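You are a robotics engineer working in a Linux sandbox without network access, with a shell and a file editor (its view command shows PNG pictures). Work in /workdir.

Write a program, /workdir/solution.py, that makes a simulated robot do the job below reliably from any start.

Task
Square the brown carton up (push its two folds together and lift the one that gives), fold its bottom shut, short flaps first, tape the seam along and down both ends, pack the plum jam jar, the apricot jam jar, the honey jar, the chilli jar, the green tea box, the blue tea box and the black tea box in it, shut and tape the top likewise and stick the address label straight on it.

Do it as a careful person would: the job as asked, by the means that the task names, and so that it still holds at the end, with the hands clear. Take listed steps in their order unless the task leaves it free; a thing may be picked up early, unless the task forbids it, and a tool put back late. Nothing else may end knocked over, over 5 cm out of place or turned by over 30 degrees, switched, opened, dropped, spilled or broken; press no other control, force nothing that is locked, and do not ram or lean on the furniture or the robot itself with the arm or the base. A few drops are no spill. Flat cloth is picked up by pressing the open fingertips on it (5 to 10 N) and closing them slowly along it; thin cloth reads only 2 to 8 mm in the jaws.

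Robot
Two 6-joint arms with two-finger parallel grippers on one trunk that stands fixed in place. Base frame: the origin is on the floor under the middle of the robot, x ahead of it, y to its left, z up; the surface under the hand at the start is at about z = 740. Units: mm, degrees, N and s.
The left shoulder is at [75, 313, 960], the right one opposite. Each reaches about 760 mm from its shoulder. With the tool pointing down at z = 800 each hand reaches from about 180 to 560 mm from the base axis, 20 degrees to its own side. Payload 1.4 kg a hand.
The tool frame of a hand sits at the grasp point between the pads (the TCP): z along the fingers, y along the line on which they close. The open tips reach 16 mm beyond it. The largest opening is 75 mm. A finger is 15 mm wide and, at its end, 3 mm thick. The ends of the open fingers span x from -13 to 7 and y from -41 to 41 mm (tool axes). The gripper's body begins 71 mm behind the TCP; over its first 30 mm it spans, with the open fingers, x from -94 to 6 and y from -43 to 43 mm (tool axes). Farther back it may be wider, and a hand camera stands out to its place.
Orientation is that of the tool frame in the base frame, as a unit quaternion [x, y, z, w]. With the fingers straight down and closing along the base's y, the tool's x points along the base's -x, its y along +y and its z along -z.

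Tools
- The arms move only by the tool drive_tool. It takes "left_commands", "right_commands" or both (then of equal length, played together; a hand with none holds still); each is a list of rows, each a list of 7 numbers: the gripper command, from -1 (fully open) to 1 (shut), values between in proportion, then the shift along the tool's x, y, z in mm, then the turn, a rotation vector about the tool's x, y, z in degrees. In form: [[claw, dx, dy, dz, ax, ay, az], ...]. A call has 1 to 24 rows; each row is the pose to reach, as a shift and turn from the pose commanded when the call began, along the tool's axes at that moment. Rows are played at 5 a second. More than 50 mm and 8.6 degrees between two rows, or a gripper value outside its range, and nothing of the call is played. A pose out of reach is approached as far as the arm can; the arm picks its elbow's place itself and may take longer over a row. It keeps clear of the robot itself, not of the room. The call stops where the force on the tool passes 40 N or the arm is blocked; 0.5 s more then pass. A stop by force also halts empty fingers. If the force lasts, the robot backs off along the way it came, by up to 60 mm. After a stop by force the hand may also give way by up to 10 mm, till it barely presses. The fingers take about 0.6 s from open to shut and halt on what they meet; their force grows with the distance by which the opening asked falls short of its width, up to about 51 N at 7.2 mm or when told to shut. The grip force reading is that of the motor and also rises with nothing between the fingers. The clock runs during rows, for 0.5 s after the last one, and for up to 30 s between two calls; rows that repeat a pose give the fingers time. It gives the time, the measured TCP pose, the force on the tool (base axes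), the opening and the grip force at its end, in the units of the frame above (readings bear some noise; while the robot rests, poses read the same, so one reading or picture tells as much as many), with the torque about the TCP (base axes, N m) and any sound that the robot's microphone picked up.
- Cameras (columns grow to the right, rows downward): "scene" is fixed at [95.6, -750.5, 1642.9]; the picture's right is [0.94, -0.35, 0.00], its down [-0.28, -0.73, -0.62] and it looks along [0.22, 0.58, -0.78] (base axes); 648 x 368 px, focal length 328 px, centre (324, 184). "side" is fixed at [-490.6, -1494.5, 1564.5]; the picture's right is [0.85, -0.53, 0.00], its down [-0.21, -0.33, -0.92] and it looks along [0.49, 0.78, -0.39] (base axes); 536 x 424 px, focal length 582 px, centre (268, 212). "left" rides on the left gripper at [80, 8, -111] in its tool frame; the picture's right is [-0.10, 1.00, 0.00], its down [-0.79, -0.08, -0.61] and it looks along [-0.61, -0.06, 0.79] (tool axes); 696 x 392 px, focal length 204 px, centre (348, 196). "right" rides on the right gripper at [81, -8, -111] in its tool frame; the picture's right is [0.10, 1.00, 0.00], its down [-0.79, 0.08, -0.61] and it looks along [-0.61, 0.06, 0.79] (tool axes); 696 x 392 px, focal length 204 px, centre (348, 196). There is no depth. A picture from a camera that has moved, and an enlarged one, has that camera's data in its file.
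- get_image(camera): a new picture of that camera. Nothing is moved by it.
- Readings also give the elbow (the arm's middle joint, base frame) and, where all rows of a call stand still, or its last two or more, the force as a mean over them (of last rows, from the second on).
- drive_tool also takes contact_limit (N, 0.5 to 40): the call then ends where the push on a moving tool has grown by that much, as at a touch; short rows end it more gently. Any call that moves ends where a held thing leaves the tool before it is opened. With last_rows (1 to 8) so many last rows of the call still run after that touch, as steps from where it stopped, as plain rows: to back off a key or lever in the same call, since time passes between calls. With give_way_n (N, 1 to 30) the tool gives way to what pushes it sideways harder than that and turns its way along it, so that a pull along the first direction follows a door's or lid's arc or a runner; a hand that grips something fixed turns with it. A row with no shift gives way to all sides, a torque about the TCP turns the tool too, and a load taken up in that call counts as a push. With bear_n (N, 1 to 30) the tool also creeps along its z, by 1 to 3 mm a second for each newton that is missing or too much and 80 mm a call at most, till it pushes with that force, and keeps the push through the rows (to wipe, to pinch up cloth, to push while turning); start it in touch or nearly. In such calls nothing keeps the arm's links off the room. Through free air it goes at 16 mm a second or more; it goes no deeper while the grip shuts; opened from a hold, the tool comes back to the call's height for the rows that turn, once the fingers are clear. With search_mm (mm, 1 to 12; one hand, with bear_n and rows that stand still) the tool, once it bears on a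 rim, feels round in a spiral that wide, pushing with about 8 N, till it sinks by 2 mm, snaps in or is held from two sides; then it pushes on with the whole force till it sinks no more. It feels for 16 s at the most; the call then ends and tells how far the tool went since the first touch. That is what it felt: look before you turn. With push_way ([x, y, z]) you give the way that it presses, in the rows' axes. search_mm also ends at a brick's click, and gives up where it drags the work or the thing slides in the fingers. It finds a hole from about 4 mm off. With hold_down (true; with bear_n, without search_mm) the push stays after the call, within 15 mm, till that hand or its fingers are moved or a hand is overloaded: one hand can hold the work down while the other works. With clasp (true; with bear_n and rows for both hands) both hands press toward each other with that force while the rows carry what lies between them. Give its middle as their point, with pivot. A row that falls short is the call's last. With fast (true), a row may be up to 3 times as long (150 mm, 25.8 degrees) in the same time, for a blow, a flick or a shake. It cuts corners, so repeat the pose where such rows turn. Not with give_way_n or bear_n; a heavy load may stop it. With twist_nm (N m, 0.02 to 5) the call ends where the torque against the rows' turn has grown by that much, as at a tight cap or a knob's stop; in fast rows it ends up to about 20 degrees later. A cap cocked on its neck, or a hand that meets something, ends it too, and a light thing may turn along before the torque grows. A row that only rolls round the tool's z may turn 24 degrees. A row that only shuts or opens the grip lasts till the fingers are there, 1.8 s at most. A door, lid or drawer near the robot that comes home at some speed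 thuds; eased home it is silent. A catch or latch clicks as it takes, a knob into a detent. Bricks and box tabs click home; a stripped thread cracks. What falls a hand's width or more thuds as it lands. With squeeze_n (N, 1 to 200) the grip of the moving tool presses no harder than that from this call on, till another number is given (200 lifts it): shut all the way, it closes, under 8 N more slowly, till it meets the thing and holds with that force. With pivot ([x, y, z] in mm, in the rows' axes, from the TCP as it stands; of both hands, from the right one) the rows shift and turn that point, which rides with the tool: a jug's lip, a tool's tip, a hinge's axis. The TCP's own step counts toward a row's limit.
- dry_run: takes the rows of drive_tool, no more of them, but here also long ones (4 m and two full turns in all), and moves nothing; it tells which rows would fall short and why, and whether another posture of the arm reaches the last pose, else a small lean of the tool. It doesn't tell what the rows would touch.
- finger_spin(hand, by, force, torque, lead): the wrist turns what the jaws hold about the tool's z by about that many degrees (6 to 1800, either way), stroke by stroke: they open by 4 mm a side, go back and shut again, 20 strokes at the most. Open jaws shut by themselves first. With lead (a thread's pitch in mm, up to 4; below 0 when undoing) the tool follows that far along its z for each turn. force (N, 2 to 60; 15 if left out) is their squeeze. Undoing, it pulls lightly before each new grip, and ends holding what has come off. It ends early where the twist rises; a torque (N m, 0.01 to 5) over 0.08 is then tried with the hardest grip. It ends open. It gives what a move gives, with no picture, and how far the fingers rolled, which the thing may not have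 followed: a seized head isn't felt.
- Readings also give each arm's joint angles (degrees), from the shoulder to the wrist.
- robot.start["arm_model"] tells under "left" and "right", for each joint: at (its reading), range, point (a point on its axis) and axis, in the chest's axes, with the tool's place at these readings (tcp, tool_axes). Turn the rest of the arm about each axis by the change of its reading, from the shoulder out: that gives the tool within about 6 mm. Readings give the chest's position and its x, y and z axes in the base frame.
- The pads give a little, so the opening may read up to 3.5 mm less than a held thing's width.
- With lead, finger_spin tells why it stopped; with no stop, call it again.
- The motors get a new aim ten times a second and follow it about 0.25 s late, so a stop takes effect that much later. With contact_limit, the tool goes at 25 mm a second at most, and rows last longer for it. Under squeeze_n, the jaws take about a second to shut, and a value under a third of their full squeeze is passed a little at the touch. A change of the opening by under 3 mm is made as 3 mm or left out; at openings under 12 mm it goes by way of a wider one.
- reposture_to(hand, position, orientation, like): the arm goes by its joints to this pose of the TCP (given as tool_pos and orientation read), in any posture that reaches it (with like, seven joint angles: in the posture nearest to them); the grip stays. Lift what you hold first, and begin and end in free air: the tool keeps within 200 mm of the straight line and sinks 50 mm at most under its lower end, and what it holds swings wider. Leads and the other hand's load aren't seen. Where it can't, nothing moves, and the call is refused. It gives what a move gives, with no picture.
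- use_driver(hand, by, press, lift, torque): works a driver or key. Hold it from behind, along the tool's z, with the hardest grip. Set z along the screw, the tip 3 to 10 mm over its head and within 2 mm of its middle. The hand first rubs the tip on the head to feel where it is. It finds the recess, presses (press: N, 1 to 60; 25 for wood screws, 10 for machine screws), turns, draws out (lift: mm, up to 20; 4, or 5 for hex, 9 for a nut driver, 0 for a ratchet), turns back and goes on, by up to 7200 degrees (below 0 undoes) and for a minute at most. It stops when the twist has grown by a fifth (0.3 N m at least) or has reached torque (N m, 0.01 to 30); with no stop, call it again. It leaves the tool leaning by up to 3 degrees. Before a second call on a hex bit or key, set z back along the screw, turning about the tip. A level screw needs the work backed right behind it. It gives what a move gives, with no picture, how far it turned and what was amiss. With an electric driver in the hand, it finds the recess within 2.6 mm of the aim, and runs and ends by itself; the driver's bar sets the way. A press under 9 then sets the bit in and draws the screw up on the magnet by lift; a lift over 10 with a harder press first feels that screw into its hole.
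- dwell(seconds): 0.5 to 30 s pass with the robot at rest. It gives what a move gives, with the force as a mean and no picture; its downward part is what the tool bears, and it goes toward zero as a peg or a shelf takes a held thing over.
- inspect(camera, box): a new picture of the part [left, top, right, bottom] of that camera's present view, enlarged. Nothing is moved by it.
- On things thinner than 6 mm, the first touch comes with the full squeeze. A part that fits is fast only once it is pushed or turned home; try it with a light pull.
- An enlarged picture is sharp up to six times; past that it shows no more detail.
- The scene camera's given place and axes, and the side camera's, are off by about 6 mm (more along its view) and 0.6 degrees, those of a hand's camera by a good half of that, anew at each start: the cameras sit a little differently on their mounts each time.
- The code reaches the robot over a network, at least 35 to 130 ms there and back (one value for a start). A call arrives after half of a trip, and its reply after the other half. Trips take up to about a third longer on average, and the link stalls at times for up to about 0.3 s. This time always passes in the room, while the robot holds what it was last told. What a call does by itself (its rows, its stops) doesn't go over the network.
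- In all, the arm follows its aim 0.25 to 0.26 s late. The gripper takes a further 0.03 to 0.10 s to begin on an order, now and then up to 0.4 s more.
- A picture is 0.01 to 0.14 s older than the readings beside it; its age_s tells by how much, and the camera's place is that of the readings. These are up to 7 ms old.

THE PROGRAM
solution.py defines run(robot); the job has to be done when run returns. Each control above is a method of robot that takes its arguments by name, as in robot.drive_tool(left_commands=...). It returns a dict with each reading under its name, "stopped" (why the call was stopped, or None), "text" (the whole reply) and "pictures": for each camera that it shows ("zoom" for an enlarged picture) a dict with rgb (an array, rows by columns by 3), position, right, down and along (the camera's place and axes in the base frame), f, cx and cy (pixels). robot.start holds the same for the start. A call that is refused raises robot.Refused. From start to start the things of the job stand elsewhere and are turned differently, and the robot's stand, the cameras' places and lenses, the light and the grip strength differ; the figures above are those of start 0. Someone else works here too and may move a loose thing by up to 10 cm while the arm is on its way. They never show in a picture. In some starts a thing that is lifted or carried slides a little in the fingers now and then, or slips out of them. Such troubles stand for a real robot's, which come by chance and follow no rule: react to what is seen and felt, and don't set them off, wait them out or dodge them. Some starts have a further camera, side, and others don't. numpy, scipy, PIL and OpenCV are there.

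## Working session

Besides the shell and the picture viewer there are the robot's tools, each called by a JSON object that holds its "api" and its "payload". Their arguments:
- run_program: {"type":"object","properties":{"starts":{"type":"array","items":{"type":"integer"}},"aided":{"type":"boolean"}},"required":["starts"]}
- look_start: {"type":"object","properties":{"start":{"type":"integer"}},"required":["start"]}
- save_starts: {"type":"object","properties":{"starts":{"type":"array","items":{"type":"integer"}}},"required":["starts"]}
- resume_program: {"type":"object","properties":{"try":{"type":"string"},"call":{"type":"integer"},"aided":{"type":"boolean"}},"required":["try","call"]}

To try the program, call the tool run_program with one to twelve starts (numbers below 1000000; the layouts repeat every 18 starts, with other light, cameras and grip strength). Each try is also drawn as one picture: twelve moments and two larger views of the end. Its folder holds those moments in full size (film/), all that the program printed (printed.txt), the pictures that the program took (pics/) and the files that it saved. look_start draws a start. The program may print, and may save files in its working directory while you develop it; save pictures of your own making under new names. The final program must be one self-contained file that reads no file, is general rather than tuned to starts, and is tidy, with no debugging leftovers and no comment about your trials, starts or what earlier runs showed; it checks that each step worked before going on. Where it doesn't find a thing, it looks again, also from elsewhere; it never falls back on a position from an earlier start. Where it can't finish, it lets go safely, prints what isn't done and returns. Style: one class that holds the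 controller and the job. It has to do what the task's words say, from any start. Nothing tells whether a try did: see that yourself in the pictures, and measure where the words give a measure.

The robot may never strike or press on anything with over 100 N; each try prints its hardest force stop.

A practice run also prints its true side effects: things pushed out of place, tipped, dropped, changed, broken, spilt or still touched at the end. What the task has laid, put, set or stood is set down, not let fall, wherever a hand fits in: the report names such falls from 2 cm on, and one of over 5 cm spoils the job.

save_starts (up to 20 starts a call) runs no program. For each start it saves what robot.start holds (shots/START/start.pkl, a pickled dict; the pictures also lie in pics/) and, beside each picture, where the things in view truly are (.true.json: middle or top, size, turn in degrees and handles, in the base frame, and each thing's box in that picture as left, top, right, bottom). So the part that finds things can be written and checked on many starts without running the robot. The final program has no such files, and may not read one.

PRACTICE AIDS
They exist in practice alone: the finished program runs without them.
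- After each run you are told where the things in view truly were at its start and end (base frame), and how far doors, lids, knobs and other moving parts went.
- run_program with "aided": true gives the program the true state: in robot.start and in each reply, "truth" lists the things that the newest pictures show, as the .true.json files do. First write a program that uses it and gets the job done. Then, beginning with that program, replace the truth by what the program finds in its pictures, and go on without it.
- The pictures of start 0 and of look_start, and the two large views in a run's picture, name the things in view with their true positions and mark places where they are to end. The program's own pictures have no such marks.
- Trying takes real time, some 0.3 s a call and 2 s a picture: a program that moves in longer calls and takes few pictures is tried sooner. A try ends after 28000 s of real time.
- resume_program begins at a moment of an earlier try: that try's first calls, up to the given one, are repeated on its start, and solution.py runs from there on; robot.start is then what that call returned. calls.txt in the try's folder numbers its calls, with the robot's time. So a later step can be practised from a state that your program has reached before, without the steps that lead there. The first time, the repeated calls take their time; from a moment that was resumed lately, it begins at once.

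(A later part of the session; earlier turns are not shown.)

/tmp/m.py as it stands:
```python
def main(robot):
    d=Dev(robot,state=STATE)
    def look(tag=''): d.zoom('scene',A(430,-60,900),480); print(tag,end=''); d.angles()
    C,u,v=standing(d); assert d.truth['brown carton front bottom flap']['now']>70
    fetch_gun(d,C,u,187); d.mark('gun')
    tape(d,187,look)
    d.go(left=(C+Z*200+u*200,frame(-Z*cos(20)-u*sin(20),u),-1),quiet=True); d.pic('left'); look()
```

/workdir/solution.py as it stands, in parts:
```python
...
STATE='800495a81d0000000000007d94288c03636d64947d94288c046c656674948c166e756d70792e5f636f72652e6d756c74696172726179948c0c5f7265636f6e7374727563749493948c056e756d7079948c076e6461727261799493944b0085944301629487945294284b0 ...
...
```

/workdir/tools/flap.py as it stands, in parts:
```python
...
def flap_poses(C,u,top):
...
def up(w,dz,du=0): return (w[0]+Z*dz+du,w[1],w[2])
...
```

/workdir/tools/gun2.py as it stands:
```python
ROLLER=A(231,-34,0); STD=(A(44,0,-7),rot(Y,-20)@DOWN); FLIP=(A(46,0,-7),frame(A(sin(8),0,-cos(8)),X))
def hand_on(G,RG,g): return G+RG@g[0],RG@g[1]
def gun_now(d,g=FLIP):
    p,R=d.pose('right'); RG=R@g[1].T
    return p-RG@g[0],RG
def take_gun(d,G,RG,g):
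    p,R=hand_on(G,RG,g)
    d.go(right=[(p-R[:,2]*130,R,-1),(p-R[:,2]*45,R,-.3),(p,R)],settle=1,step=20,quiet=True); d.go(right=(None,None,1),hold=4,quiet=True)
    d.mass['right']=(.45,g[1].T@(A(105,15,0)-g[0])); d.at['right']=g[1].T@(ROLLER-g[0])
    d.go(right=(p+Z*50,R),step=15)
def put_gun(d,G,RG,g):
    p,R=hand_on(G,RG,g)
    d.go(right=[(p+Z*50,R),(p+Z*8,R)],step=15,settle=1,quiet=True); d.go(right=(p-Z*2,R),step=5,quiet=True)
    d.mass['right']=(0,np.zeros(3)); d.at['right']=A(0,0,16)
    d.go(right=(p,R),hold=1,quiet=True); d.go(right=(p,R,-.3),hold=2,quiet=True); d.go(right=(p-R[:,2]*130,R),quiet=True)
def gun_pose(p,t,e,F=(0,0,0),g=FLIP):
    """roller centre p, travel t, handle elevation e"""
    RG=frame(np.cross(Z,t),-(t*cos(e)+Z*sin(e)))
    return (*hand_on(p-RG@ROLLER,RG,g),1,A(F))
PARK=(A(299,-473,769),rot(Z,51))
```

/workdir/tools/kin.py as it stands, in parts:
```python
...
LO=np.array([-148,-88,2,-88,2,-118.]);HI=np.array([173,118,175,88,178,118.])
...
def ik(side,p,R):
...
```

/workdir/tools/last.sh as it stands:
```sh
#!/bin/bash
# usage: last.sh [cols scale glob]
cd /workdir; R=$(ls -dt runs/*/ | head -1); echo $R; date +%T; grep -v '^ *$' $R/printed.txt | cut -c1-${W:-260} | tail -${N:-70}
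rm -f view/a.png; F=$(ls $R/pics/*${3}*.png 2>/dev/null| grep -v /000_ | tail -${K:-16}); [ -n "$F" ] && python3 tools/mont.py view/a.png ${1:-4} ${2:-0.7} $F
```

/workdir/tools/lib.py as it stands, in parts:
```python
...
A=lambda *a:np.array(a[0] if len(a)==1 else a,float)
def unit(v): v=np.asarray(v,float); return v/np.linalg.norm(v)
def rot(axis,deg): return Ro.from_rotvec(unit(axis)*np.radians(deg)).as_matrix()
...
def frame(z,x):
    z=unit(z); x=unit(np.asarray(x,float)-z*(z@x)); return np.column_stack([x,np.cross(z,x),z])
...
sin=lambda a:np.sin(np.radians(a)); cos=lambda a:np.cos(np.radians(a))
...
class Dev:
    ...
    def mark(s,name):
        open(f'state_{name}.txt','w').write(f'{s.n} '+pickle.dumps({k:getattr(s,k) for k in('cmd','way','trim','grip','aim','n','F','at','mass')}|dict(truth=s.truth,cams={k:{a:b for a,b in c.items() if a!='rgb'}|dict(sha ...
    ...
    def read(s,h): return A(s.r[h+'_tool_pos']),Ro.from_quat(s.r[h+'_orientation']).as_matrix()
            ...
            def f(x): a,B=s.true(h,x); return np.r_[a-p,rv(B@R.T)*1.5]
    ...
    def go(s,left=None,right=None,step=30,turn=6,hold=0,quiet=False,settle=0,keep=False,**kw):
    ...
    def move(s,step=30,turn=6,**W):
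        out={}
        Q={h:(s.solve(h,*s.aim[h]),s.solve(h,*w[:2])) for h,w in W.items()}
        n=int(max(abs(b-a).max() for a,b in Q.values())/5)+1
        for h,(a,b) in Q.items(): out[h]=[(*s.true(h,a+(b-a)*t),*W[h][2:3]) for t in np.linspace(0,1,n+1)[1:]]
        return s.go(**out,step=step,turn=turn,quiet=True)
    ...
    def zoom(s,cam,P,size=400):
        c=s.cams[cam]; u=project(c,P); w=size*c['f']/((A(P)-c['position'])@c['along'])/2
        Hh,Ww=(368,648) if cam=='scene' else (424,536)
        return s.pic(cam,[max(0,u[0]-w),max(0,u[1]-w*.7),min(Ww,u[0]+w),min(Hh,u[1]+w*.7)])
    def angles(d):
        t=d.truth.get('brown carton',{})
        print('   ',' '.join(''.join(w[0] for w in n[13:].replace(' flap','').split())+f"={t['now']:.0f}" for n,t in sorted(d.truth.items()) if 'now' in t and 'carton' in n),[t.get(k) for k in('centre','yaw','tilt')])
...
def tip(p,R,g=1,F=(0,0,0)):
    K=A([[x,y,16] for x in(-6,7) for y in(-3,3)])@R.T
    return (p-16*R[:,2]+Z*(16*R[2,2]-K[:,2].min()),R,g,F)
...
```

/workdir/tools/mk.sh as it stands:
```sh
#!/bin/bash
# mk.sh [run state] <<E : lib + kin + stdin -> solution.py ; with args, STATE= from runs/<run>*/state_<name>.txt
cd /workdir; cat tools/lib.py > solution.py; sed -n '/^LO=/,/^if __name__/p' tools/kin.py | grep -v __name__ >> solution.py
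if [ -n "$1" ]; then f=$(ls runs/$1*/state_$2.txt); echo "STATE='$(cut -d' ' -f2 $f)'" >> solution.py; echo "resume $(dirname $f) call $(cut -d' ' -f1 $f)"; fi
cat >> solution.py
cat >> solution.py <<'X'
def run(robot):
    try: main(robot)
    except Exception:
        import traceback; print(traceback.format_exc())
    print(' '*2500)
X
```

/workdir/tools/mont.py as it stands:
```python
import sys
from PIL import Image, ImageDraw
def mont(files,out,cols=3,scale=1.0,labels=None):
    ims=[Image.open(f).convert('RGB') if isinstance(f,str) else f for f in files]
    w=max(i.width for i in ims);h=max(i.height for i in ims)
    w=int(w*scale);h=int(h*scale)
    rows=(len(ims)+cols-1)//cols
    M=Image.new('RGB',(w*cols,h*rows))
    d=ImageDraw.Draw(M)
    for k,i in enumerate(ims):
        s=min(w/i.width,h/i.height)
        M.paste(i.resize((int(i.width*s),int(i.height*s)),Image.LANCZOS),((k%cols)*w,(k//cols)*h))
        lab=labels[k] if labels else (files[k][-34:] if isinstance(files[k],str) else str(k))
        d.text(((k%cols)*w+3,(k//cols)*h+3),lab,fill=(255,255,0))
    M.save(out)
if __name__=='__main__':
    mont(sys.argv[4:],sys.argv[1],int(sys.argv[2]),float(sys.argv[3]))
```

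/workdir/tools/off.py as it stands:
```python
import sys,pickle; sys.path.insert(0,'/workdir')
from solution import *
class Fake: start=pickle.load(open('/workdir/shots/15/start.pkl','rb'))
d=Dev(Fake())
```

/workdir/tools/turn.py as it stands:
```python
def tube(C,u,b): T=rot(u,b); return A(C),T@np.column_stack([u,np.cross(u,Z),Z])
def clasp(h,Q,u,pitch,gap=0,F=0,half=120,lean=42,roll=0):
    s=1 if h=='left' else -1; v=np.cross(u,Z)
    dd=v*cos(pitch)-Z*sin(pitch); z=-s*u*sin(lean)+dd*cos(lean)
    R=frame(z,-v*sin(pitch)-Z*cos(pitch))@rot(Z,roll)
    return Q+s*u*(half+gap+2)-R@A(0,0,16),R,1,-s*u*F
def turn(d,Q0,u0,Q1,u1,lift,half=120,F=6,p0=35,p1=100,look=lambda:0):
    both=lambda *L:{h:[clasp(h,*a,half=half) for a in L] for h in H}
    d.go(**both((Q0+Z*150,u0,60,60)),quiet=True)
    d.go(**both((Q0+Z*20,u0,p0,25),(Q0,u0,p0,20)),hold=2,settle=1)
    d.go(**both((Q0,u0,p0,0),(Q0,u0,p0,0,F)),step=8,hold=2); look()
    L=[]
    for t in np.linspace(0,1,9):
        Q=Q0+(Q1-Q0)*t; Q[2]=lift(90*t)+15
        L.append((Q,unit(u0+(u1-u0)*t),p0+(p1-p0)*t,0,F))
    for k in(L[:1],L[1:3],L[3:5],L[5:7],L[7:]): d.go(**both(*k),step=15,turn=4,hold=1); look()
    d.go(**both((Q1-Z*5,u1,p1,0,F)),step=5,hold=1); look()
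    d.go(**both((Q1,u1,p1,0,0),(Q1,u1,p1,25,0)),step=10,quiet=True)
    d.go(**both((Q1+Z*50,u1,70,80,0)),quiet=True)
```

View /workdir/view/a.png

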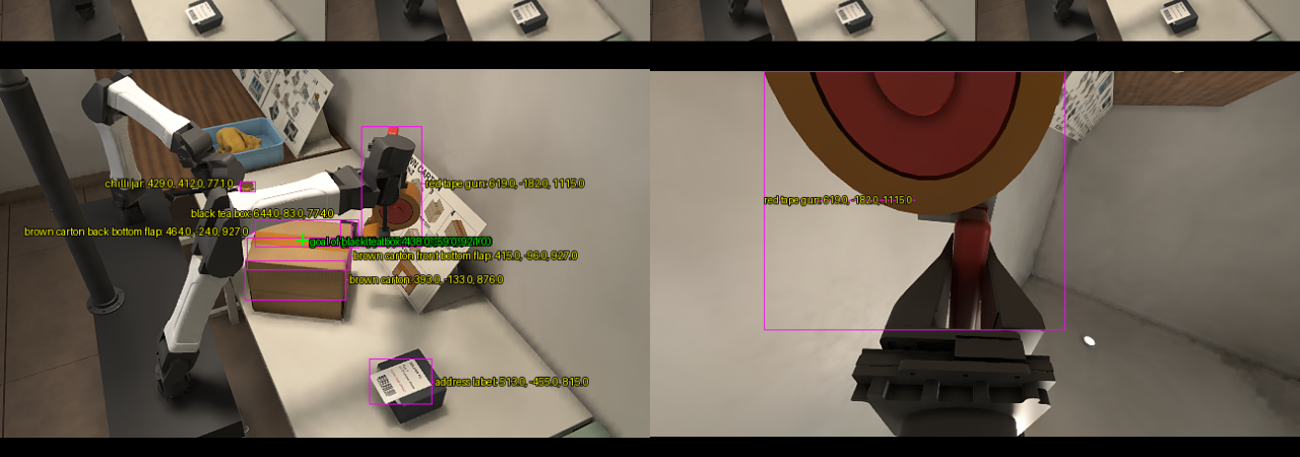

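```bash
cd /workdir; cat tools/flap.py tools/gun2.py tools/tape.py tools/turn.py /tmp/m.py | tools/mk.sh 046 taped; cat > /tmp/s7.py <<'E'
exec(open('/workdir/tools/off.py').read())
def marg(h,w):
    q,m=ik(h,*w[:2]); lo=LO.copy(); lo[2]=25
    return min(m,(q-lo).min())
top=101
for yaw in(15,30,45,55):
  for Cx,Cy in((370,-40),(370,-90),(410,-40),(410,-90),(450,-40),(450,-90)):
    C=A(Cx,Cy,740);u=rot(Z,yaw)@Y;v=np.cross(u,Z); f=flap_poses(C,u,top); P=f['P']
    m=lambda h,L:'%4.0f'%min(marg(h,w) for w in L)
    n=unit(v*cos(30)+u*sin(30)); RA=frame(-Z*cos(45)-n*sin(45),n*cos(60)+np.cross(Z,n)*sin(60))
    print(yaw,Cx,Cy,'sl',m('left',[up(f['sl'](-15,0,25),70)]+[f['sl'](a) for a in(-15,50,112)]),'sr',m('right',[up(f['sr'](-15,0,15),40)]+[f['sr'](a) for a in(-15,50,112)]),'keep',m('left',[f['keep'](a) for a in(65,100)]),
     'wedge',m('right',[f['wedge'](65,0,25),f['wedge'](93),f['wedge'](93,0,70)]),'pinch',m('left',[f['pinch'](s,a,1,b) for s in(-1,1) for a in(0,40,72) for b in(0,60)]),
     'near',m('right',[f['near'](72,0,30),f['near'](90)]),'far',m('left',[f['far'](38,0,35),f['far'](90)]),'anchor',m('left',[tip(P(20,68,1.7),RA)]),
     'gun',m('right',[gun_pose(P(a,0,z),u,e) for a,z,e in((-160,-50,94),(-120,15,93),(-20,13,80),(110,13,42),(132,-50,40),(175,-50,60))]))
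print()
for Cx,Cy in((430,-65),(410,-40)):
 for yaw in(55,60,75,90):
  u=rot(Z,yaw-90)@Y; v=np.cross(u,Z); C=A(Cx,Cy,740)
  for name,Q in(('t1',C-60*v+123*Z),('t1e',C+200*Z),('t2',C-10*v+120*Z),('t2e',C+90*Z)):
    ok=[p for p in range(0,130,5) if min(marg(h,clasp(h,Q,u,p,g,half=85)) for h in H for g in(0,25))>6]
    print(Cx,Cy,yaw,name,ok[:1],ok[-1:],end=' | ')
  print()
E
python3 /tmp/s7.py
```

```text
resume runs/046_start15 call 140
15 370 -40 sl   46 sr   14 keep   35 wedge   38 pinch  -44 near   46 far   45 anchor  -37 gun   16
15 370 -90 sl   51 sr   10 keep   41 wedge   42 pinch  -34 near   48 far   52 anchor  -56 gun   17
15 410 -40 sl   44 sr    9 keep   44 wedge   35 pinch  -27 near   45 far   54 anchor  -74 gun   21
15 410 -90 sl   49 sr    4 keep   50 wedge   39 pinch  -22 near   47 far   59 anchor  -92 gun   22
15 450 -40 sl   42 sr    0 keep   46 wedge   30 pinch  -15 near   42 far   53 anchor -111 gun   25
15 450 -90 sl   46 sr   -5 keep   51 wedge   35 pinch  -12 near   45 far   57 anchor -129 gun   27
30 370 -40 sl   37 sr   -3 keep   27 wedge   40 pinch  -60 near   47 far   38 anchor   11 gun   26
30 370 -90 sl   43 sr   -7 keep   35 wedge   43 pinch  -37 near   48 far   46 anchor    5 gun   26
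30 410 -40 sl   44 sr  -23 keep   35 wedge   37 pinch  -44 near   45 far   46 anchor  -17 gun   31
30 410 -90 sl   50 sr  -25 keep   42 wedge   40 pinch  -28 near   46 far   53 anchor  -32 gun   32
30 450 -40 sl   52 sr  -43 keep   43 wedge   32 pinch  -30 near   42 far   54 anchor  -55 gun   36
30 450 -90 sl   57 sr  -46 keep   50 wedge   36 pinch  -20 near   43 far   62 anchor  -70 gun   34
45 370 -40 sl   34 sr  -30 keep   25 wedge   41 pinch  -46 near   46 far   36 anchor   40 gun   29
45 370 -90 sl   42 sr  -28 keep   34 wedge   43 pinch  -35 near   46 far   46 anchor   43 gun   24
45 410 -40 sl   40 sr  -68 keep   31 wedge   37 pinch  -31 near   43 far   43 anchor   31 gun   28
45 410 -90 sl   47 sr  -66 keep   40 wedge   40 pinch  -23 near   44 far   52 anchor   30 gun   22
45 450 -40 sl   46 sr -106 keep   38 wedge   32 pinch  -26 near   38 far   50 anchor    8 gun   28
45 450 -90 sl   53 sr -104 keep   47 wedge   35 pinch  -13 near   40 far   59 anchor  -11 gun   22
55 370 -40 sl   37 sr  -67 keep   27 wedge   40 pinch  -60 near   44 far   38 anchor   46 gun   21
55 370 -90 sl   46 sr  -62 keep   37 wedge   42 pinch  -39 near   44 far   48 anchor   48 gun   17
55 410 -40 sl   41 sr -105 keep   32 wedge   36 pinch  -42 near   40 far   44 anchor   45 gun   20
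55 410 -90 sl   50 sr -100 keep   42 wedge   39 pinch  -29 near   41 far   54 anchor   47 gun   15
55 450 -40 sl   46 sr -143 keep   39 wedge   31 pinch  -28 near   35 far   50 anchor   40 gun   20
55 450 -90 sl   55 sr -139 keep   48 wedge   34 pinch  -19 near   36 far   60 anchor   35 gun   15

430 -65 55 t1 [45] [80] | 430 -65 55 t1e [15] [60] | 430 -65 55 t2 [40] [70] | 430 -65 55 t2e [40] [70] | 
430 -65 60 t1 [45] [85] | 430 -65 60 t1e [20] [65] | 430 -65 60 t2 [40] [75] | 430 -65 60 t2e [40] [75] | 
430 -65 75 t1 [40] [105] | 430 -65 75 t1e [10] [85] | 430 -65 75 t2 [25] [95] | 430 -65 75 t2e [25] [95] | 
430 -65 90 t1 [25] [120] | 430 -65 90 t1e [5] [95] | 430 -65 90 t2 [15] [110] | 430 -65 90 t2e [20] [110] | 
410 -40 55 t1 [35] [80] | 410 -40 55 t1e [15] [65] | 410 -40 55 t2 [40] [75] | 410 -40 55 t2e [45] [75] | 
410 -40 60 t1 [45] [90] | 410 -40 60 t1e [20] [70] | 410 -40 60 t2 [40] [80] | 410 -40 60 t2e [45] [80] | 
410 -40 75 t1 [45] [110] | 410 -40 75 t1e [15] [90] | 410 -40 75 t2 [30] [100] | 410 -40 75 t2e [30] [100] | 
410 -40 90 t1 [30] [125] | 410 -40 90 t1e [5] [105] | 410 -40 90 t2 [20] [115] | 410 -40 90 t2e [20] [115] | 
```

```bash
cd /workdir; cat tools/lay.py tools/topviews.py; python3 tools/topviews.py; ls -t view | head -3
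```

```text
import json,glob,numpy as np
def layout(i):
    T={}
    for f in glob.glob(f'/workdir/shots/{i}/pics/*.true.json'):
        for t in json.load(open(f))['things']: T[t['name']]=t
    return T
if __name__=='__main__':
  for i in range(18):
    T=layout(i); g=T.get('red tape gun'); l=T.get('address label'); c=T.get('brown carton'); n=T.get('brown carton inside')
    f=lambda p:'%4d,%4d'%tuple(p[:2])
    print(i,'C',c and f(c['centre'])+' %d'%c['yaw'],'| G',g and f(g['handles'][0])+' %d'%g['yaw'],'| L',l and f(l['centre'])+' %d'%l['yaw'],'|',' '.join(f(t['centre']).replace(' ','') for k,t in T.items() if k.endswith(('jar','box'))))
import sys;sys.path.insert(0,'tools')
from rect import *
import glob
ims=[]
for i in range(18):
    c=load(f'shots/{i}/pics/000_scene.png')
    T={}
    for f in glob.glob(f'shots/{i}/pics/*.true.json'):
        for t in json.load(open(f))['things']: T[t['name']]=t
    s=.31
    im=rect3(c,(0,0,760),(0,-1,0),(1,0,0),-650,700,100,850,s=s,grid=0);d=ImageDraw.Draw(im)
    px=lambda x,y:((-y+650)*s,(850-x)*s)
    for n,t in T.items():
        if 'jar' in n or 'box' in n:
            a,b=px(*t['centre'][:2]);d.ellipse([a-8,b-8,a+8,b+8],outline=(255,0,255))
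    for y in(300,-300):
        a,b=px(60,y);d.ellipse([a-500*s,b-500*s,a+500*s,b+500*s],outline=(0,255,255))
    d.text((3,3),str(i),fill=(255,255,0));ims.append(im)
w,h=ims[0].size;M=Image.new('RGB',(w*3,h*6))
for i,im in enumerate(ims):M.paste(im,(i%3*w,i//3*h))
M.save('view/a.png')
a.png
b.png
true15.pkl
```

View /workdir/view/a.png

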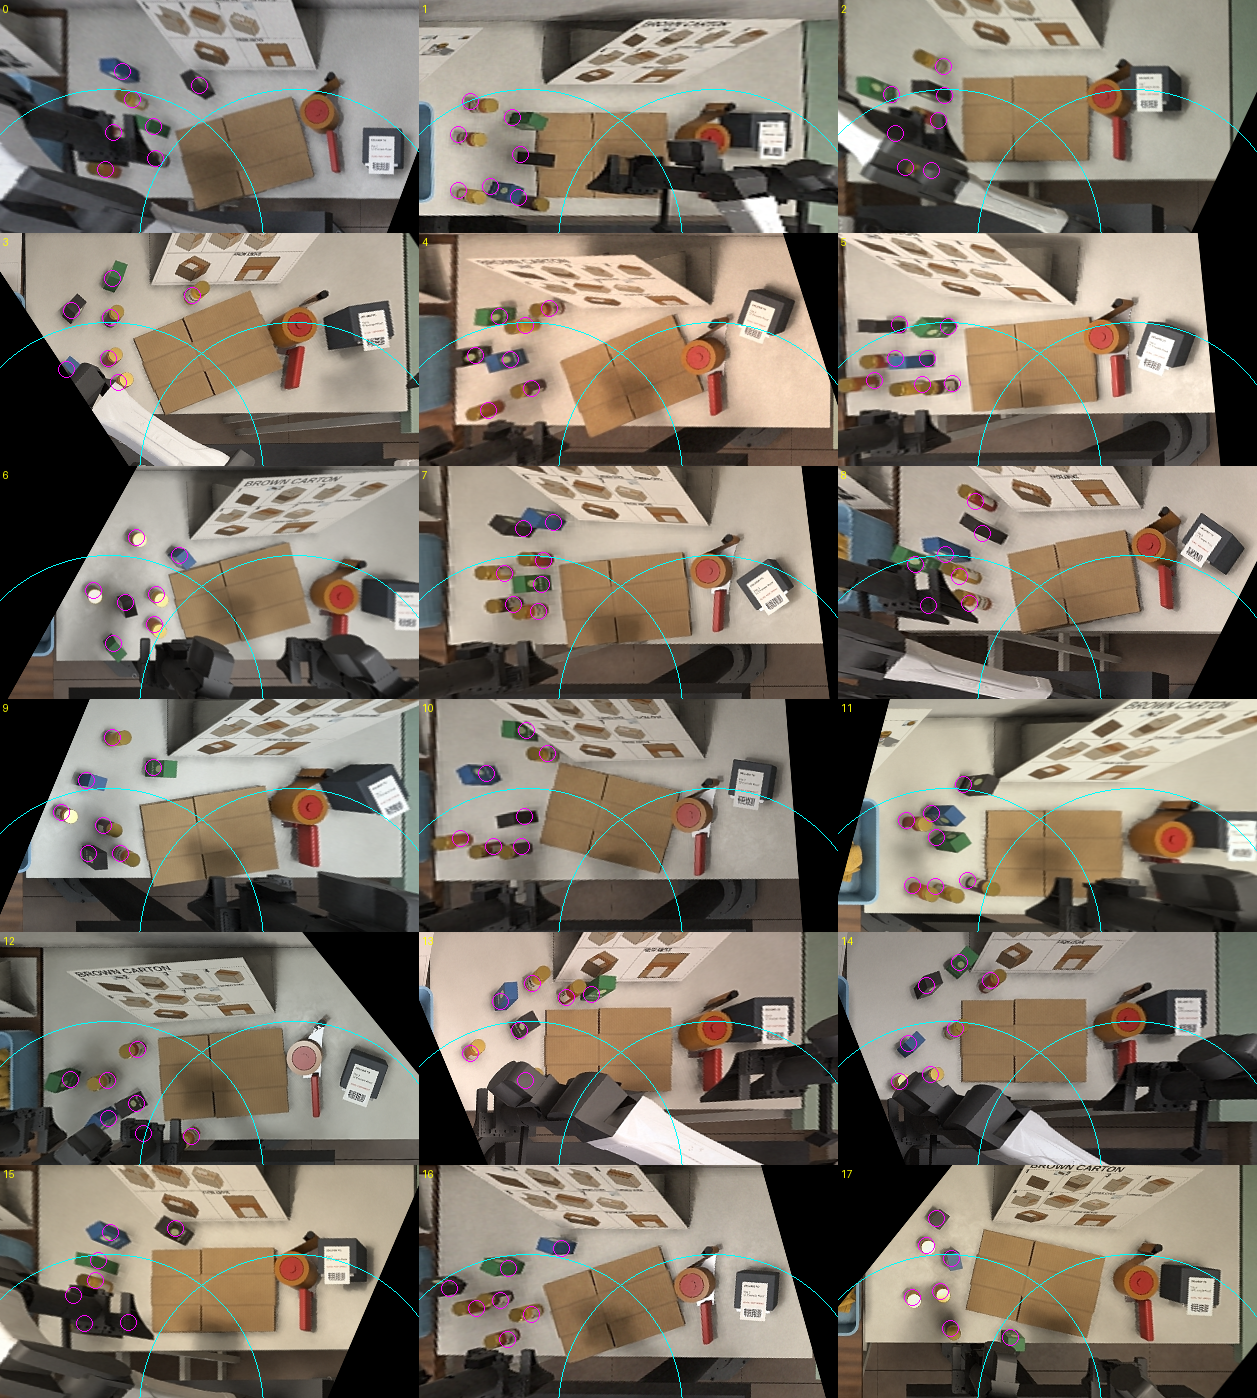

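```bash
cd /workdir; python3 tools/lay.py
```

```text
0 C  340, -42 -74 | G None | L  339,-590 -91 | 339,149 302,310 528,221 422,285 441,155 619,256 574,5
1 C None | G None | L  413,-355 -90 | 213,329 521,484 236,524 415,521 472,347 248,419 352,324
2 C  463, 120 -90 | G None | L  513,-405 -90 | 420,466 299,348 637,310 461,327 546,477 309,432 541,305
3 C  433,  60 -69 | G  399,-276 -10 | L  502,-470 -82 | 577,293 367,268 648,29 445,300 702,288 409,435 600,420
4 C  352,  57 -67 | G None | L  575,-469 -109 | 350,286 279,425 551,308 605,229 582,391 441,355 454,469
5 C  422, 103 -85 | G None | L  466,-423 -110 | 363,280 374,532 360,376 446,463 550,292 444,362 555,452
6 C  402, -50 -75 | G None | L  400,-599 -92 | 447,350 338,151 434,145 620,211 277,284 560,71 411,245
7 C  406,  73 -84 | G None | L  443,-494 -55 | 402,344 382,265 503,375 545,247 468,256 669,217 648,313
8 C  460,   5 -79 | G None | L  558,-545 -124 | 401,357 406,225 493,258 735,208 531,401 565,302 633,183
9 C  394,  58 -81 | G None | L  540,-483 -63 | 442,315 352,262 725,286 485,451 629,154 588,372 351,364
10 C None | G None | L  561,-427 -99 | 373,320 401,516 674,235 374,409 749,303 610,432 471,311
11 C  363,  70 -90 | G None | L  413,-455 -90 | 265,231 247,410 244,335 457,430 403,331 482,348 575,246
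12 C  376,  16 -85 | G None | L  369,-512 -110 | 199,187 191,31 370,303 470,205 375,422 248,299 298,209
13 C  463, 120 -90 | G None | L  513,-405 -90 | 370,307 459,485 683,284 640,175 649,94 625,387 533,327
14 C None | G None | L  563,-405 -90 | 390,351 368,451 540,272 695,157 752,257 489,421 679,366
15 C  463,  70 -90 | G None | L  513,-455 -90 | 343,237 340,377 478,342 429,412 541,331 631,294 644,83
16 C  364, 111 -71 | G None | L  421,-445 -94 | 413,388 387,463 369,288 287,365 517,362 582,191 451,553
17 C  487,  93 -103 | G None | L  444,-462 -93 | 324,286 441,319 424,409 590,366 292,94 547,285 677,331
```

```bash
cd /workdir
cat > tools/flip.py <<'E'
def tumble(d,Q0,u0,Q1,u1,ahead,p0,p1,half=85,F=6,look=lambda:0):
    both=lambda *L:{h:[clasp(h,*a,half=half) for a in L] for h in H}
    below=Q0[2]-740
    d.go(**both((Q0+Z*20,u0,p0,25),(Q0,u0,p0,20)),hold=2,settle=1)
    d.go(**both((Q0,u0,p0,0),(Q0,u0,p0,0,F)),step=8,hold=2); look()
    L=[]
    for t in np.linspace(0,1,9):
        Q=Q0+(Q1-Q0)*t; Q[2]=740+ahead*sin(90*t)+below*cos(90*t)+12
        L.append((Q,unit(u0+(u1-u0)*t),p0+(p1-p0)*t,0,F))
    for k in(L[:3],L[3:6],L[6:]): d.go(**both(*k),step=15,turn=4,hold=1,quiet=True); look()
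    Q1=A(*Q1[:2],740+ahead)
    d.go(**both((Q1-Z*5,u1,p1,0,F)),step=5,hold=1); look()
    d.go(**both((Q1,u1,p1,0,0),(Q1,u1,p1,25,0)),step=10,quiet=True)
def flip(d,look):
    t=d.truth['brown carton inside']; C=A(*t['top'][:2],740); a=rot(Z,t['yaw'])@Y; b=np.cross(a,Z)
    Q0=C-60*b+123*Z
    d.move(**{h:clasp(h,Q0+Z*110,a,50,70,half=85) for h in H})
    tumble(d,Q0,a,A(425,-50,0),Y,180,48,90,look=look); d.mark('end')
    tumble(d,A(405,-50,860),Y,A(415,-50,0),Y,84,22,102,look=look)
    d.go(**{h:[clasp(h,A(415,-50,850),Y,80,70,half=85),clasp(h,A(400,-50,960),Y,60,120,half=85)] for h in H},quiet=True); look(); d.mark('upright')
E
cat > /tmp/m.py <<'E'
def main(robot):
    d=Dev(robot,state=STATE)
    def look(tag=''): d.zoom('scene',A(430,-60,860),620); t=d.truth['brown carton']; print(tag,t['centre'],t['yaw'],t['tilt'],d.truth['brown carton inside'])
    p,R=hand_on(*PARK,FLIP); d.move(right=(p+Z*200,R),step=20); put_gun(d,*PARK,FLIP); d.go(right=(p+Z*200,R),quiet=True); look()
    flip(d,look); d.angles()
E
cat tools/flap.py tools/gun2.py tools/turn.py tools/flip.py /tmp/m.py | tools/mk.sh 046 taped
```

```text
resume runs/046_start15 call 140
```

{"api": "resume_program", "payload": {"try": "runs/046_start15", "call": 140, "aided": true}}

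```text
start 15: the program ran to its end; ended at 326 s after 13 calls; force stops 0; side effects: none; picture: runs/047_start15/film.png
truly, at the start (base frame, mm): brown carton middle [463.0, 70.0, 742.0], turned -90.0 degrees; plum jam jar middle [343.0, 237.0, 771.0], turned -158.0 degrees; brown carton inside top [418.0, 70.0, 828.0], turned -90.0 degrees; apricot jam jar middle [340.0, 377.0, 771.0], turned 73.0 degrees; honey jar middle [478.0, 342.0, 771.0], turned -95.0 degrees; chilli jar middle [429.0, 412.0, 771.0], turned 163.0 degrees; green tea box middle [541.0, 331.0, 774.0], turned 80.0 degrees; blue tea box middle [631.0, 294.0, 774.0], turned 121.0 degrees; black tea box middle [644.0, 83.0, 774.0], turned -38.0 degrees; address label middle [513.0, -455.0, 815.0], turned -90.0 degrees; brown carton back bottom flap middle [369.0, -100.0, 752.0], turned to 0.0 degrees (shut 90.0, open 0.0); brown carton front bottom flap middle [369.0, 70.0, 742.0], turned to 0.0 degrees (shut 90.0, open 0.0); brown carton right bottom flap middle [373.0, -135.0, 745.0], turned to -0.0 degrees (shut 90.0, open 0.0); brown carton left bottom flap middle [373.0, 105.0, 749.0], turned to 0.0 degrees (shut 90.0, open 0.0); brown carton back wall middle [463.0, -100.0, 752.0], turned to 178.0 degrees (shut 90.0, open 0.0); brown carton right wall middle [463.0, -135.0, 745.0], turned to 2.0 degrees (shut 90.0, open 0.0)
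truly, at the end (base frame, mm): brown carton middle [390.0, -133.0, 876.0], turned -32.0 degrees; plum jam jar middle [343.0, 237.0, 771.0], turned -158.0 degrees; brown carton inside top [437.0, -60.0, 921.0], turned -32.0 degrees; apricot jam jar middle [340.0, 377.0, 771.0], turned 73.0 degrees; honey jar middle [478.0, 342.0, 771.0], turned -95.0 degrees; chilli jar middle [429.0, 412.0, 771.0], turned 163.0 degrees; green tea box middle [541.0, 331.0, 774.0], turned 80.0 degrees; blue tea box middle [631.0, 294.0, 774.0], turned 121.0 degrees; black tea box middle [644.0, 83.0, 774.0], turned -38.0 degrees; address label middle [513.0, -455.0, 815.0], turned -90.0 degrees; brown carton back wall middle [486.0, 11.0, 876.0], turned to 91.3 degrees (shut 90.0, open 0.0); brown carton back bottom flap middle [463.0, -25.0, 927.0], turned to 90.2 degrees (shut 90.0, open 0.0); brown carton front bottom flap middle [413.0, -97.0, 927.0], turned to 90.2 degrees (shut 90.0, open 0.0); brown carton front top flap middle [391.0, -132.0, 783.0], turned to 1.7 degrees (shut 90.0, open 0.0); brown carton back top flap middle [487.0, 12.0, 783.0], turned to -0.8 degrees (shut 90.0, open 0.0); brown carton left bottom flap middle [371.0, -20.0, 923.0], turned to 90.0 degrees (shut 90.0, open 0.0)
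truly, parts that move: brown carton back bottom flap turns from 90 (shut) to 0 (open) degrees: 0 at the start, 0 to 90.3 on the way, 90.2 at the end; brown carton front bottom flap turns from 90 (shut) to 0 (open) degrees: 0 at the start, 0 to 90.3 on the way, 90.2 at the end; brown carton right bottom flap turns from 90 (shut) to 0 (open) degrees: -0 at the start, -0 to 90 on the way, 90 at the end; brown carton left bottom flap turns from 90 (shut) to 0 (open) degrees: 0 at the start, 0 to 90 on the way, 90 at the end; brown carton back wall turns from 90 (shut) to 0 (open) degrees: 178 at the start, 91.3 to 178 on the way, 91.3 at the end; brown carton right wall turns from 90 (shut) to 0 (open) degrees: 2 at the start, 2 to 2 on the way, 2 at the end; brown carton left wall turns from 90 (shut) to 0 (open) degrees: 88.5 at the start, 88.5 to 88.7 on the way, 88.7 at the end; brown carton front top flap turns from 90 (shut) to 0 (open) degrees: 1.7 at the start, 1.7 to 1.7 on the way, 1.7 at the end
```

```bash
cd /workdir; W=170 K=12 tools/last.sh 4 .5
```

```text
runs/047_start15/
12:03:27
 [390.0, -133.0, 876.0] -32.0 90 {'name': 'brown carton inside', 'top': [437.0, -60.0, 921.0], 'size': [228.0, 158.0], 'yaw': -32.0}
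  ## 153 right hand out of reach, approached as far as the arm can: row 5 (row 5: the arm would meet the robot's body; short by 5.0 mm and 0.0 degrees)
[153] REACH t=326 l p=[437.2  77.5 874.5] e=[-4.6  1.6  2.7] r=[-0.1  0.8 -0.2] F=[0.2 0.4 1.1] w=0.0 q=[ 15  28 106  17  38 -18] 
[153] REACH t=326 r p=[ 309.8 -129.4  869.6] e=[-7.2 -5.6 -2.3] r=[-1.3  2.   0.1] F=[ 0.  -1.1  1.1] w=0.0 q=[ 34 -15 163 -20 101  40] 
Traceback (most recent call last):
  File "solution.py", line 354, in run
    try: main(robot)
         ~~~~^^^^^^^
  File "solution.py", line 352, in main
    flip(d,look); d.angles()
    ~~~~^^^^^^^^
  File "solution.py", line 345, in flip
    tumble(d,Q0,a,A(425,-50,0),Y,180,48,90,look=look); d.mark('end')
    ~~~~~~^^^^^^^^^^^^^^^^^^^^^^^^^^^^^^^^^^^^^^^^^^^
  File "solution.py", line 331, in tumble
    d.go(**both((Q0+Z*20,u0,p0,25),(Q0,u0,p0,20)),hold=2,settle=1)
    ~~~~^^^^^^^^^^^^^^^^^^^^^^^^^^^^^^^^^^^^^^^^^^^^^^^^^^^^^^^^^^
  File "solution.py", line 97, in go
    r=s.send(rows,**kw)
  File "solution.py", line 79, in send
    if 'out of reach' in r['text'] or 'would meet' in r['text']: s.show('REACH'); raise RuntimeError('reach')
                                                                                  ^^^^^^^^^^^^^^^^^^^^^^^^^^^
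RuntimeError: reach
```

View /workdir/view/a.png

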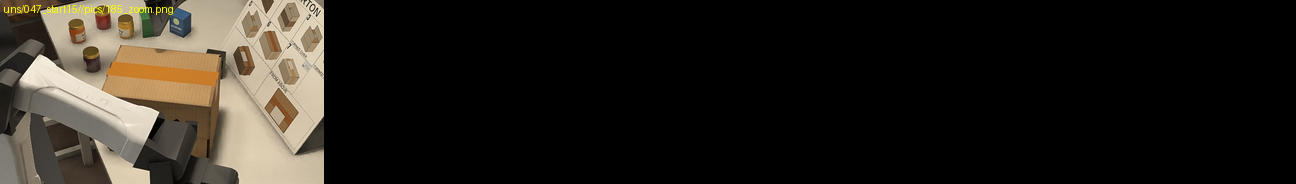

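```bash
cd /workdir; sed -i 's/Q0=C-60\*b+123\*Z/Q0=C-45*b+123*Z/; s/clasp(h,Q0+Z\*110,a,50,70/clasp(h,Q0+Z*110,a,55,70/; s/A(425,-50,0),Y,180,48,90/A(435,-50,0),Y,165,60,95/; s/tumble(d,A(405,-50,860),Y,A(415,-50,0),Y,84,22,102/tumble(d,A(415,-50,860),Y,A(415,-50,0),Y,84,25,102/' tools/flip.py; cat tools/flap.py tools/gun2.py tools/turn.py tools/flip.py /tmp/m.py | tools/mk.sh 046 taped
```

```text
resume runs/046_start15 call 140
```

{"api": "resume_program", "payload": {"try": "runs/046_start15", "call": 140, "aided": true}}

```text
start 15: the program ran to its end; ended at 357 s after 38 calls; force stops 0; side effects: none; picture: runs/048_start15/film.png
truly, at the start (base frame, mm): brown carton middle [463.0, 70.0, 742.0], turned -90.0 degrees; plum jam jar middle [343.0, 237.0, 771.0], turned -158.0 degrees; brown carton inside top [418.0, 70.0, 828.0], turned -90.0 degrees; apricot jam jar middle [340.0, 377.0, 771.0], turned 73.0 degrees; honey jar middle [478.0, 342.0, 771.0], turned -95.0 degrees; chilli jar middle [429.0, 412.0, 771.0], turned 163.0 degrees; green tea box middle [541.0, 331.0, 774.0], turned 80.0 degrees; blue tea box middle [631.0, 294.0, 774.0], turned 121.0 degrees; black tea box middle [644.0, 83.0, 774.0], turned -38.0 degrees; address label middle [513.0, -455.0, 815.0], turned -90.0 degrees; brown carton back bottom flap middle [369.0, -100.0, 752.0], turned to 0.0 degrees (shut 90.0, open 0.0); brown carton front bottom flap middle [369.0, 70.0, 742.0], turned to 0.0 degrees (shut 90.0, open 0.0); brown carton right bottom flap middle [373.0, -135.0, 745.0], turned to -0.0 degrees (shut 90.0, open 0.0); brown carton left bottom flap middle [373.0, 105.0, 749.0], turned to 0.0 degrees (shut 90.0, open 0.0); brown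 carton back wall middle [463.0, -100.0, 752.0], turned to 178.0 degrees (shut 90.0, open 0.0); brown carton right wall middle [463.0, -135.0, 745.0], turned to 2.0 degrees (shut 90.0, open 0.0)
truly, at the end (base frame, mm): brown carton middle [422.0, -136.0, 792.0], turned 180.0 degrees; plum jam jar middle [343.0, 237.0, 771.0], turned -158.0 degrees; apricot jam jar middle [340.0, 377.0, 771.0], turned 73.0 degrees; honey jar middle [478.0, 342.0, 771.0], turned -95.0 degrees; chilli jar middle [429.0, 412.0, 771.0], turned 163.0 degrees; green tea box middle [541.0, 331.0, 774.0], turned 80.0 degrees; blue tea box middle [631.0, 294.0, 774.0], turned 121.0 degrees; black tea box middle [644.0, 83.0, 774.0], turned -38.0 degrees; address label middle [513.0, -455.0, 815.0], turned -90.0 degrees; brown carton back top flap middle [419.0, 39.0, 886.0], turned to -0.6 degrees (shut 90.0, open 0.0); brown carton front top flap middle [422.0, -135.0, 886.0], turned to 1.0 degrees (shut 90.0, open 0.0); brown carton back wall middle [419.0, 38.0, 792.0], turned to 91.3 degrees (shut 90.0, open 0.0); red tape gun middle [352.0, -387.0, 769.0], turned 50.0 degrees; brown carton right top flap middle [299.0, -48.0, 882.0], turned to 1.1 degrees (shut 90.0, open 0.0); brown carton left top flap middle [541.0, -49.0, 882.0], turned to 1.0 degrees (shut 90.0, open 0.0); brown carton back bottom flap middle [419.0, -5.0, 742.0], turned to 90.1 degrees (shut 90.0, open 0.0)
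truly, parts that move: brown carton back bottom flap turns from 90 (shut) to 0 (open) degrees: 0 at the start, 0 to 90.2 on the way, 90.1 at the end; brown carton front bottom flap turns from 90 (shut) to 0 (open) degrees: 0 at the start, 0 to 90.2 on the way, 90.1 at the end; brown carton right bottom flap turns from 90 (shut) to 0 (open) degrees: -0 at the start, -0 to 90 on the way, 89.9 at the end; brown carton left bottom flap turns from 90 (shut) to 0 (open) degrees: 0 at the start, 0 to 90 on the way, 89.9 at the end; brown carton back wall turns from 90 (shut) to 0 (open) degrees: 178 at the start, 91.3 to 178 on the way, 91.3 at the end; brown carton right wall turns from 90 (shut) to 0 (open) degrees: 2 at the start, 2 to 88.7 on the way, 88.7 at the end; brown carton left wall turns from 90 (shut) to 0 (open) degrees: 88.7 at the start, 88.7 to 88.7 on the way, 88.7 at the end; brown carton back top flap turns from 90 (shut) to 0 (open) degrees: -0.8 at the start, -0.8 to -0.6 on the way, -0.6 at the end
```

```bash
cd /workdir; W=130 K=12 tools/last.sh 4 .5
```

```text
runs/048_start15/
12:06:45
 [390.0, -133.0, 876.0] -32.0 90 {'name': 'brown carton inside', 'top': [437.0, -60.0, 921.0], 'size': [228.0, 158.0], 'yaw': -32.
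[152] go t=326 l p=[455.3  65.4 874.1] e=[-0.8 -1.4  0.8] r=[-0.6  0.   0.1] F=[0.6 0.5 0.4] w=0.0 q=[ 17  38  87  35  41 -16] 
[152] go t=326 r p=[ 332.7 -133.4  876.6] e=[ 1.3 -0.6  3.3] r=[ 0.  -0.6 -0.3] F=[ 2.  -0.4 -0.8] w=0.0 q=[ 24 -11 156 -15  87  4
[153] go t=328 l p=[443.1  49.3 868.3] e=[-2.5 -0.6 -5. ] r=[-0.1  0.8  0. ] F=[ 6.7  4.4 -0.3] w=0.0 q=[ 19  37  90  32  42 -13] 
[153] go t=328 r p=[ 342.  -116.1  872.8] e=[-0.  -0.2 -0.5] r=[-0.1  0.1 -0.3] F=[-5.  -6.4 -0.1] w=0.0 q=[ 27  -6 153 -16  89  4
 [392.0, -134.0, 876.0] -32.0 90 {'name': 'brown carton inside', 'top': [438.0, -60.0, 921.0], 'size': [228.0, 158.0], 'yaw': -32.
 [418.0, -138.0, 916.0] -24.0 89 {'name': 'brown carton inside', 'top': [473.0, -68.0, 956.0], 'size': [228.0, 158.0], 'yaw': -24.
 [401.0, -126.0, 904.0] 158.0 87 {'name': 'brown carton inside', 'top': [473.0, -68.0, 956.0], 'size': [228.0, 158.0], 'yaw': -24.
 [447.0, -136.0, 866.0] 150.0 89 {'name': 'brown carton inside', 'top': [473.0, -68.0, 956.0], 'size': [228.0, 158.0], 'yaw': -24.
[161] go t=335 l p=[431.8  46.7 919.6] e=[-4.2 -1.   7.8] r=[-0.4  0.5  0.1] F=[-0.9  6.5  2.9] w=0.0 q=[19 36 81 48 49 29] 
[161] go t=335 r p=[ 434.1 -148.9  918.9] e=[-2.  -1.2  7.1] r=[ 0.7  0.3 -0.4] F=[-1.2 -5.4  2.9] w=0.0 q=[ 6 40 76 66 47  4] 
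 [444.0, -137.0, 864.0] 97.0 89 {'name': 'brown carton inside', 'top': [473.0, -68.0, 956.0], 'size': [228.0, 158.0], 'yaw': -24.0
[165] go t=342 l p=[409.   65.6 870. ] e=[ 4.8 -2.1  5. ] r=[-0.7 -0.5  0.2] F=[ 0.3  0.5 -1.4] w=0.0 q=[ 27  15 153 -64  73  16] 
[165] go t=342 r p=[ 402.6 -167.   863. ] e=[-1.6  0.7 -2. ] r=[-0.   0.4 -0.1] F=[-0.6 -0.8  1.7] w=0.0 q=[  6  14 155 -55  53  -
[166] go t=344 l p=[404.2  45.4 865.8] e=[-0.  -2.3  0.8] r=[-0.2  0.1 -0.1] F=[-1.1  8.   1. ] w=0.0 q=[ 31  17 151 -64  77  17] 
[166] go t=344 r p=[ 405.  -147.8  865.4] e=[ 0.8 -0.1  0.3] r=[0.1 0.2 0. ] F=[-0.8 -6.8  2.4] w=0.0 q=[ 10  15 154 -56  57   1] 
 [449.0, -138.0, 863.0] 90.0 89 {'name': 'brown carton inside', 'top': [473.0, -68.0, 956.0], 'size': [228.0, 158.0], 'yaw': -24.0
 [446.0, -136.0, 884.0] -179.0 91 {'name': 'brown carton inside', 'top': [473.0, -68.0, 956.0], 'size': [228.0, 158.0], 'yaw': -24
 [439.0, -136.0, 865.0] -180.0 90 {'name': 'brown carton inside', 'top': [473.0, -68.0, 956.0], 'size': [228.0, 158.0], 'yaw': -24
 [424.0, -136.0, 805.0] 180.0 89 {'name': 'brown carton inside', 'top': [473.0, -68.0, 956.0], 'size': [228.0, 158.0], 'yaw': -24.
[174] go t=353 l p=[416.8  47.3 833.4] e=[-0.7 -0.5  2.8] r=[ 0.5 -0.9 -0.3] F=[-0.2  6.1  1.6] w=0.0 q=[19 44 88 37 48 29] 
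[174] go t=353 r p=[ 418.9 -146.8  834.7] e=[1.4 0.9 4. ] r=[ 0.2 -1.   0.1] F=[ 0.  -4.9  2.1] w=0.0 q=[ 6 48 83 56 47  4] 
 [421.0, -136.0, 792.0] 179.0 90 {'name': 'brown carton inside', 'top': [473.0, -68.0, 956.0], 'size': [228.0, 158.0], 'yaw': -24.
 [422.0, -136.0, 792.0] 180.0 90 {'name': 'brown carton inside', 'top': [473.0, -68.0, 956.0], 'size': [228.0, 158.0], 'yaw': -24.
    bb=90 bt=-1 bw=91 fb=90 ft=1 lb=90 lt=1 lw=89 rb=90 rt=1 rw=89 [[422.0, -136.0, 792.0], 180.0, 90]
```

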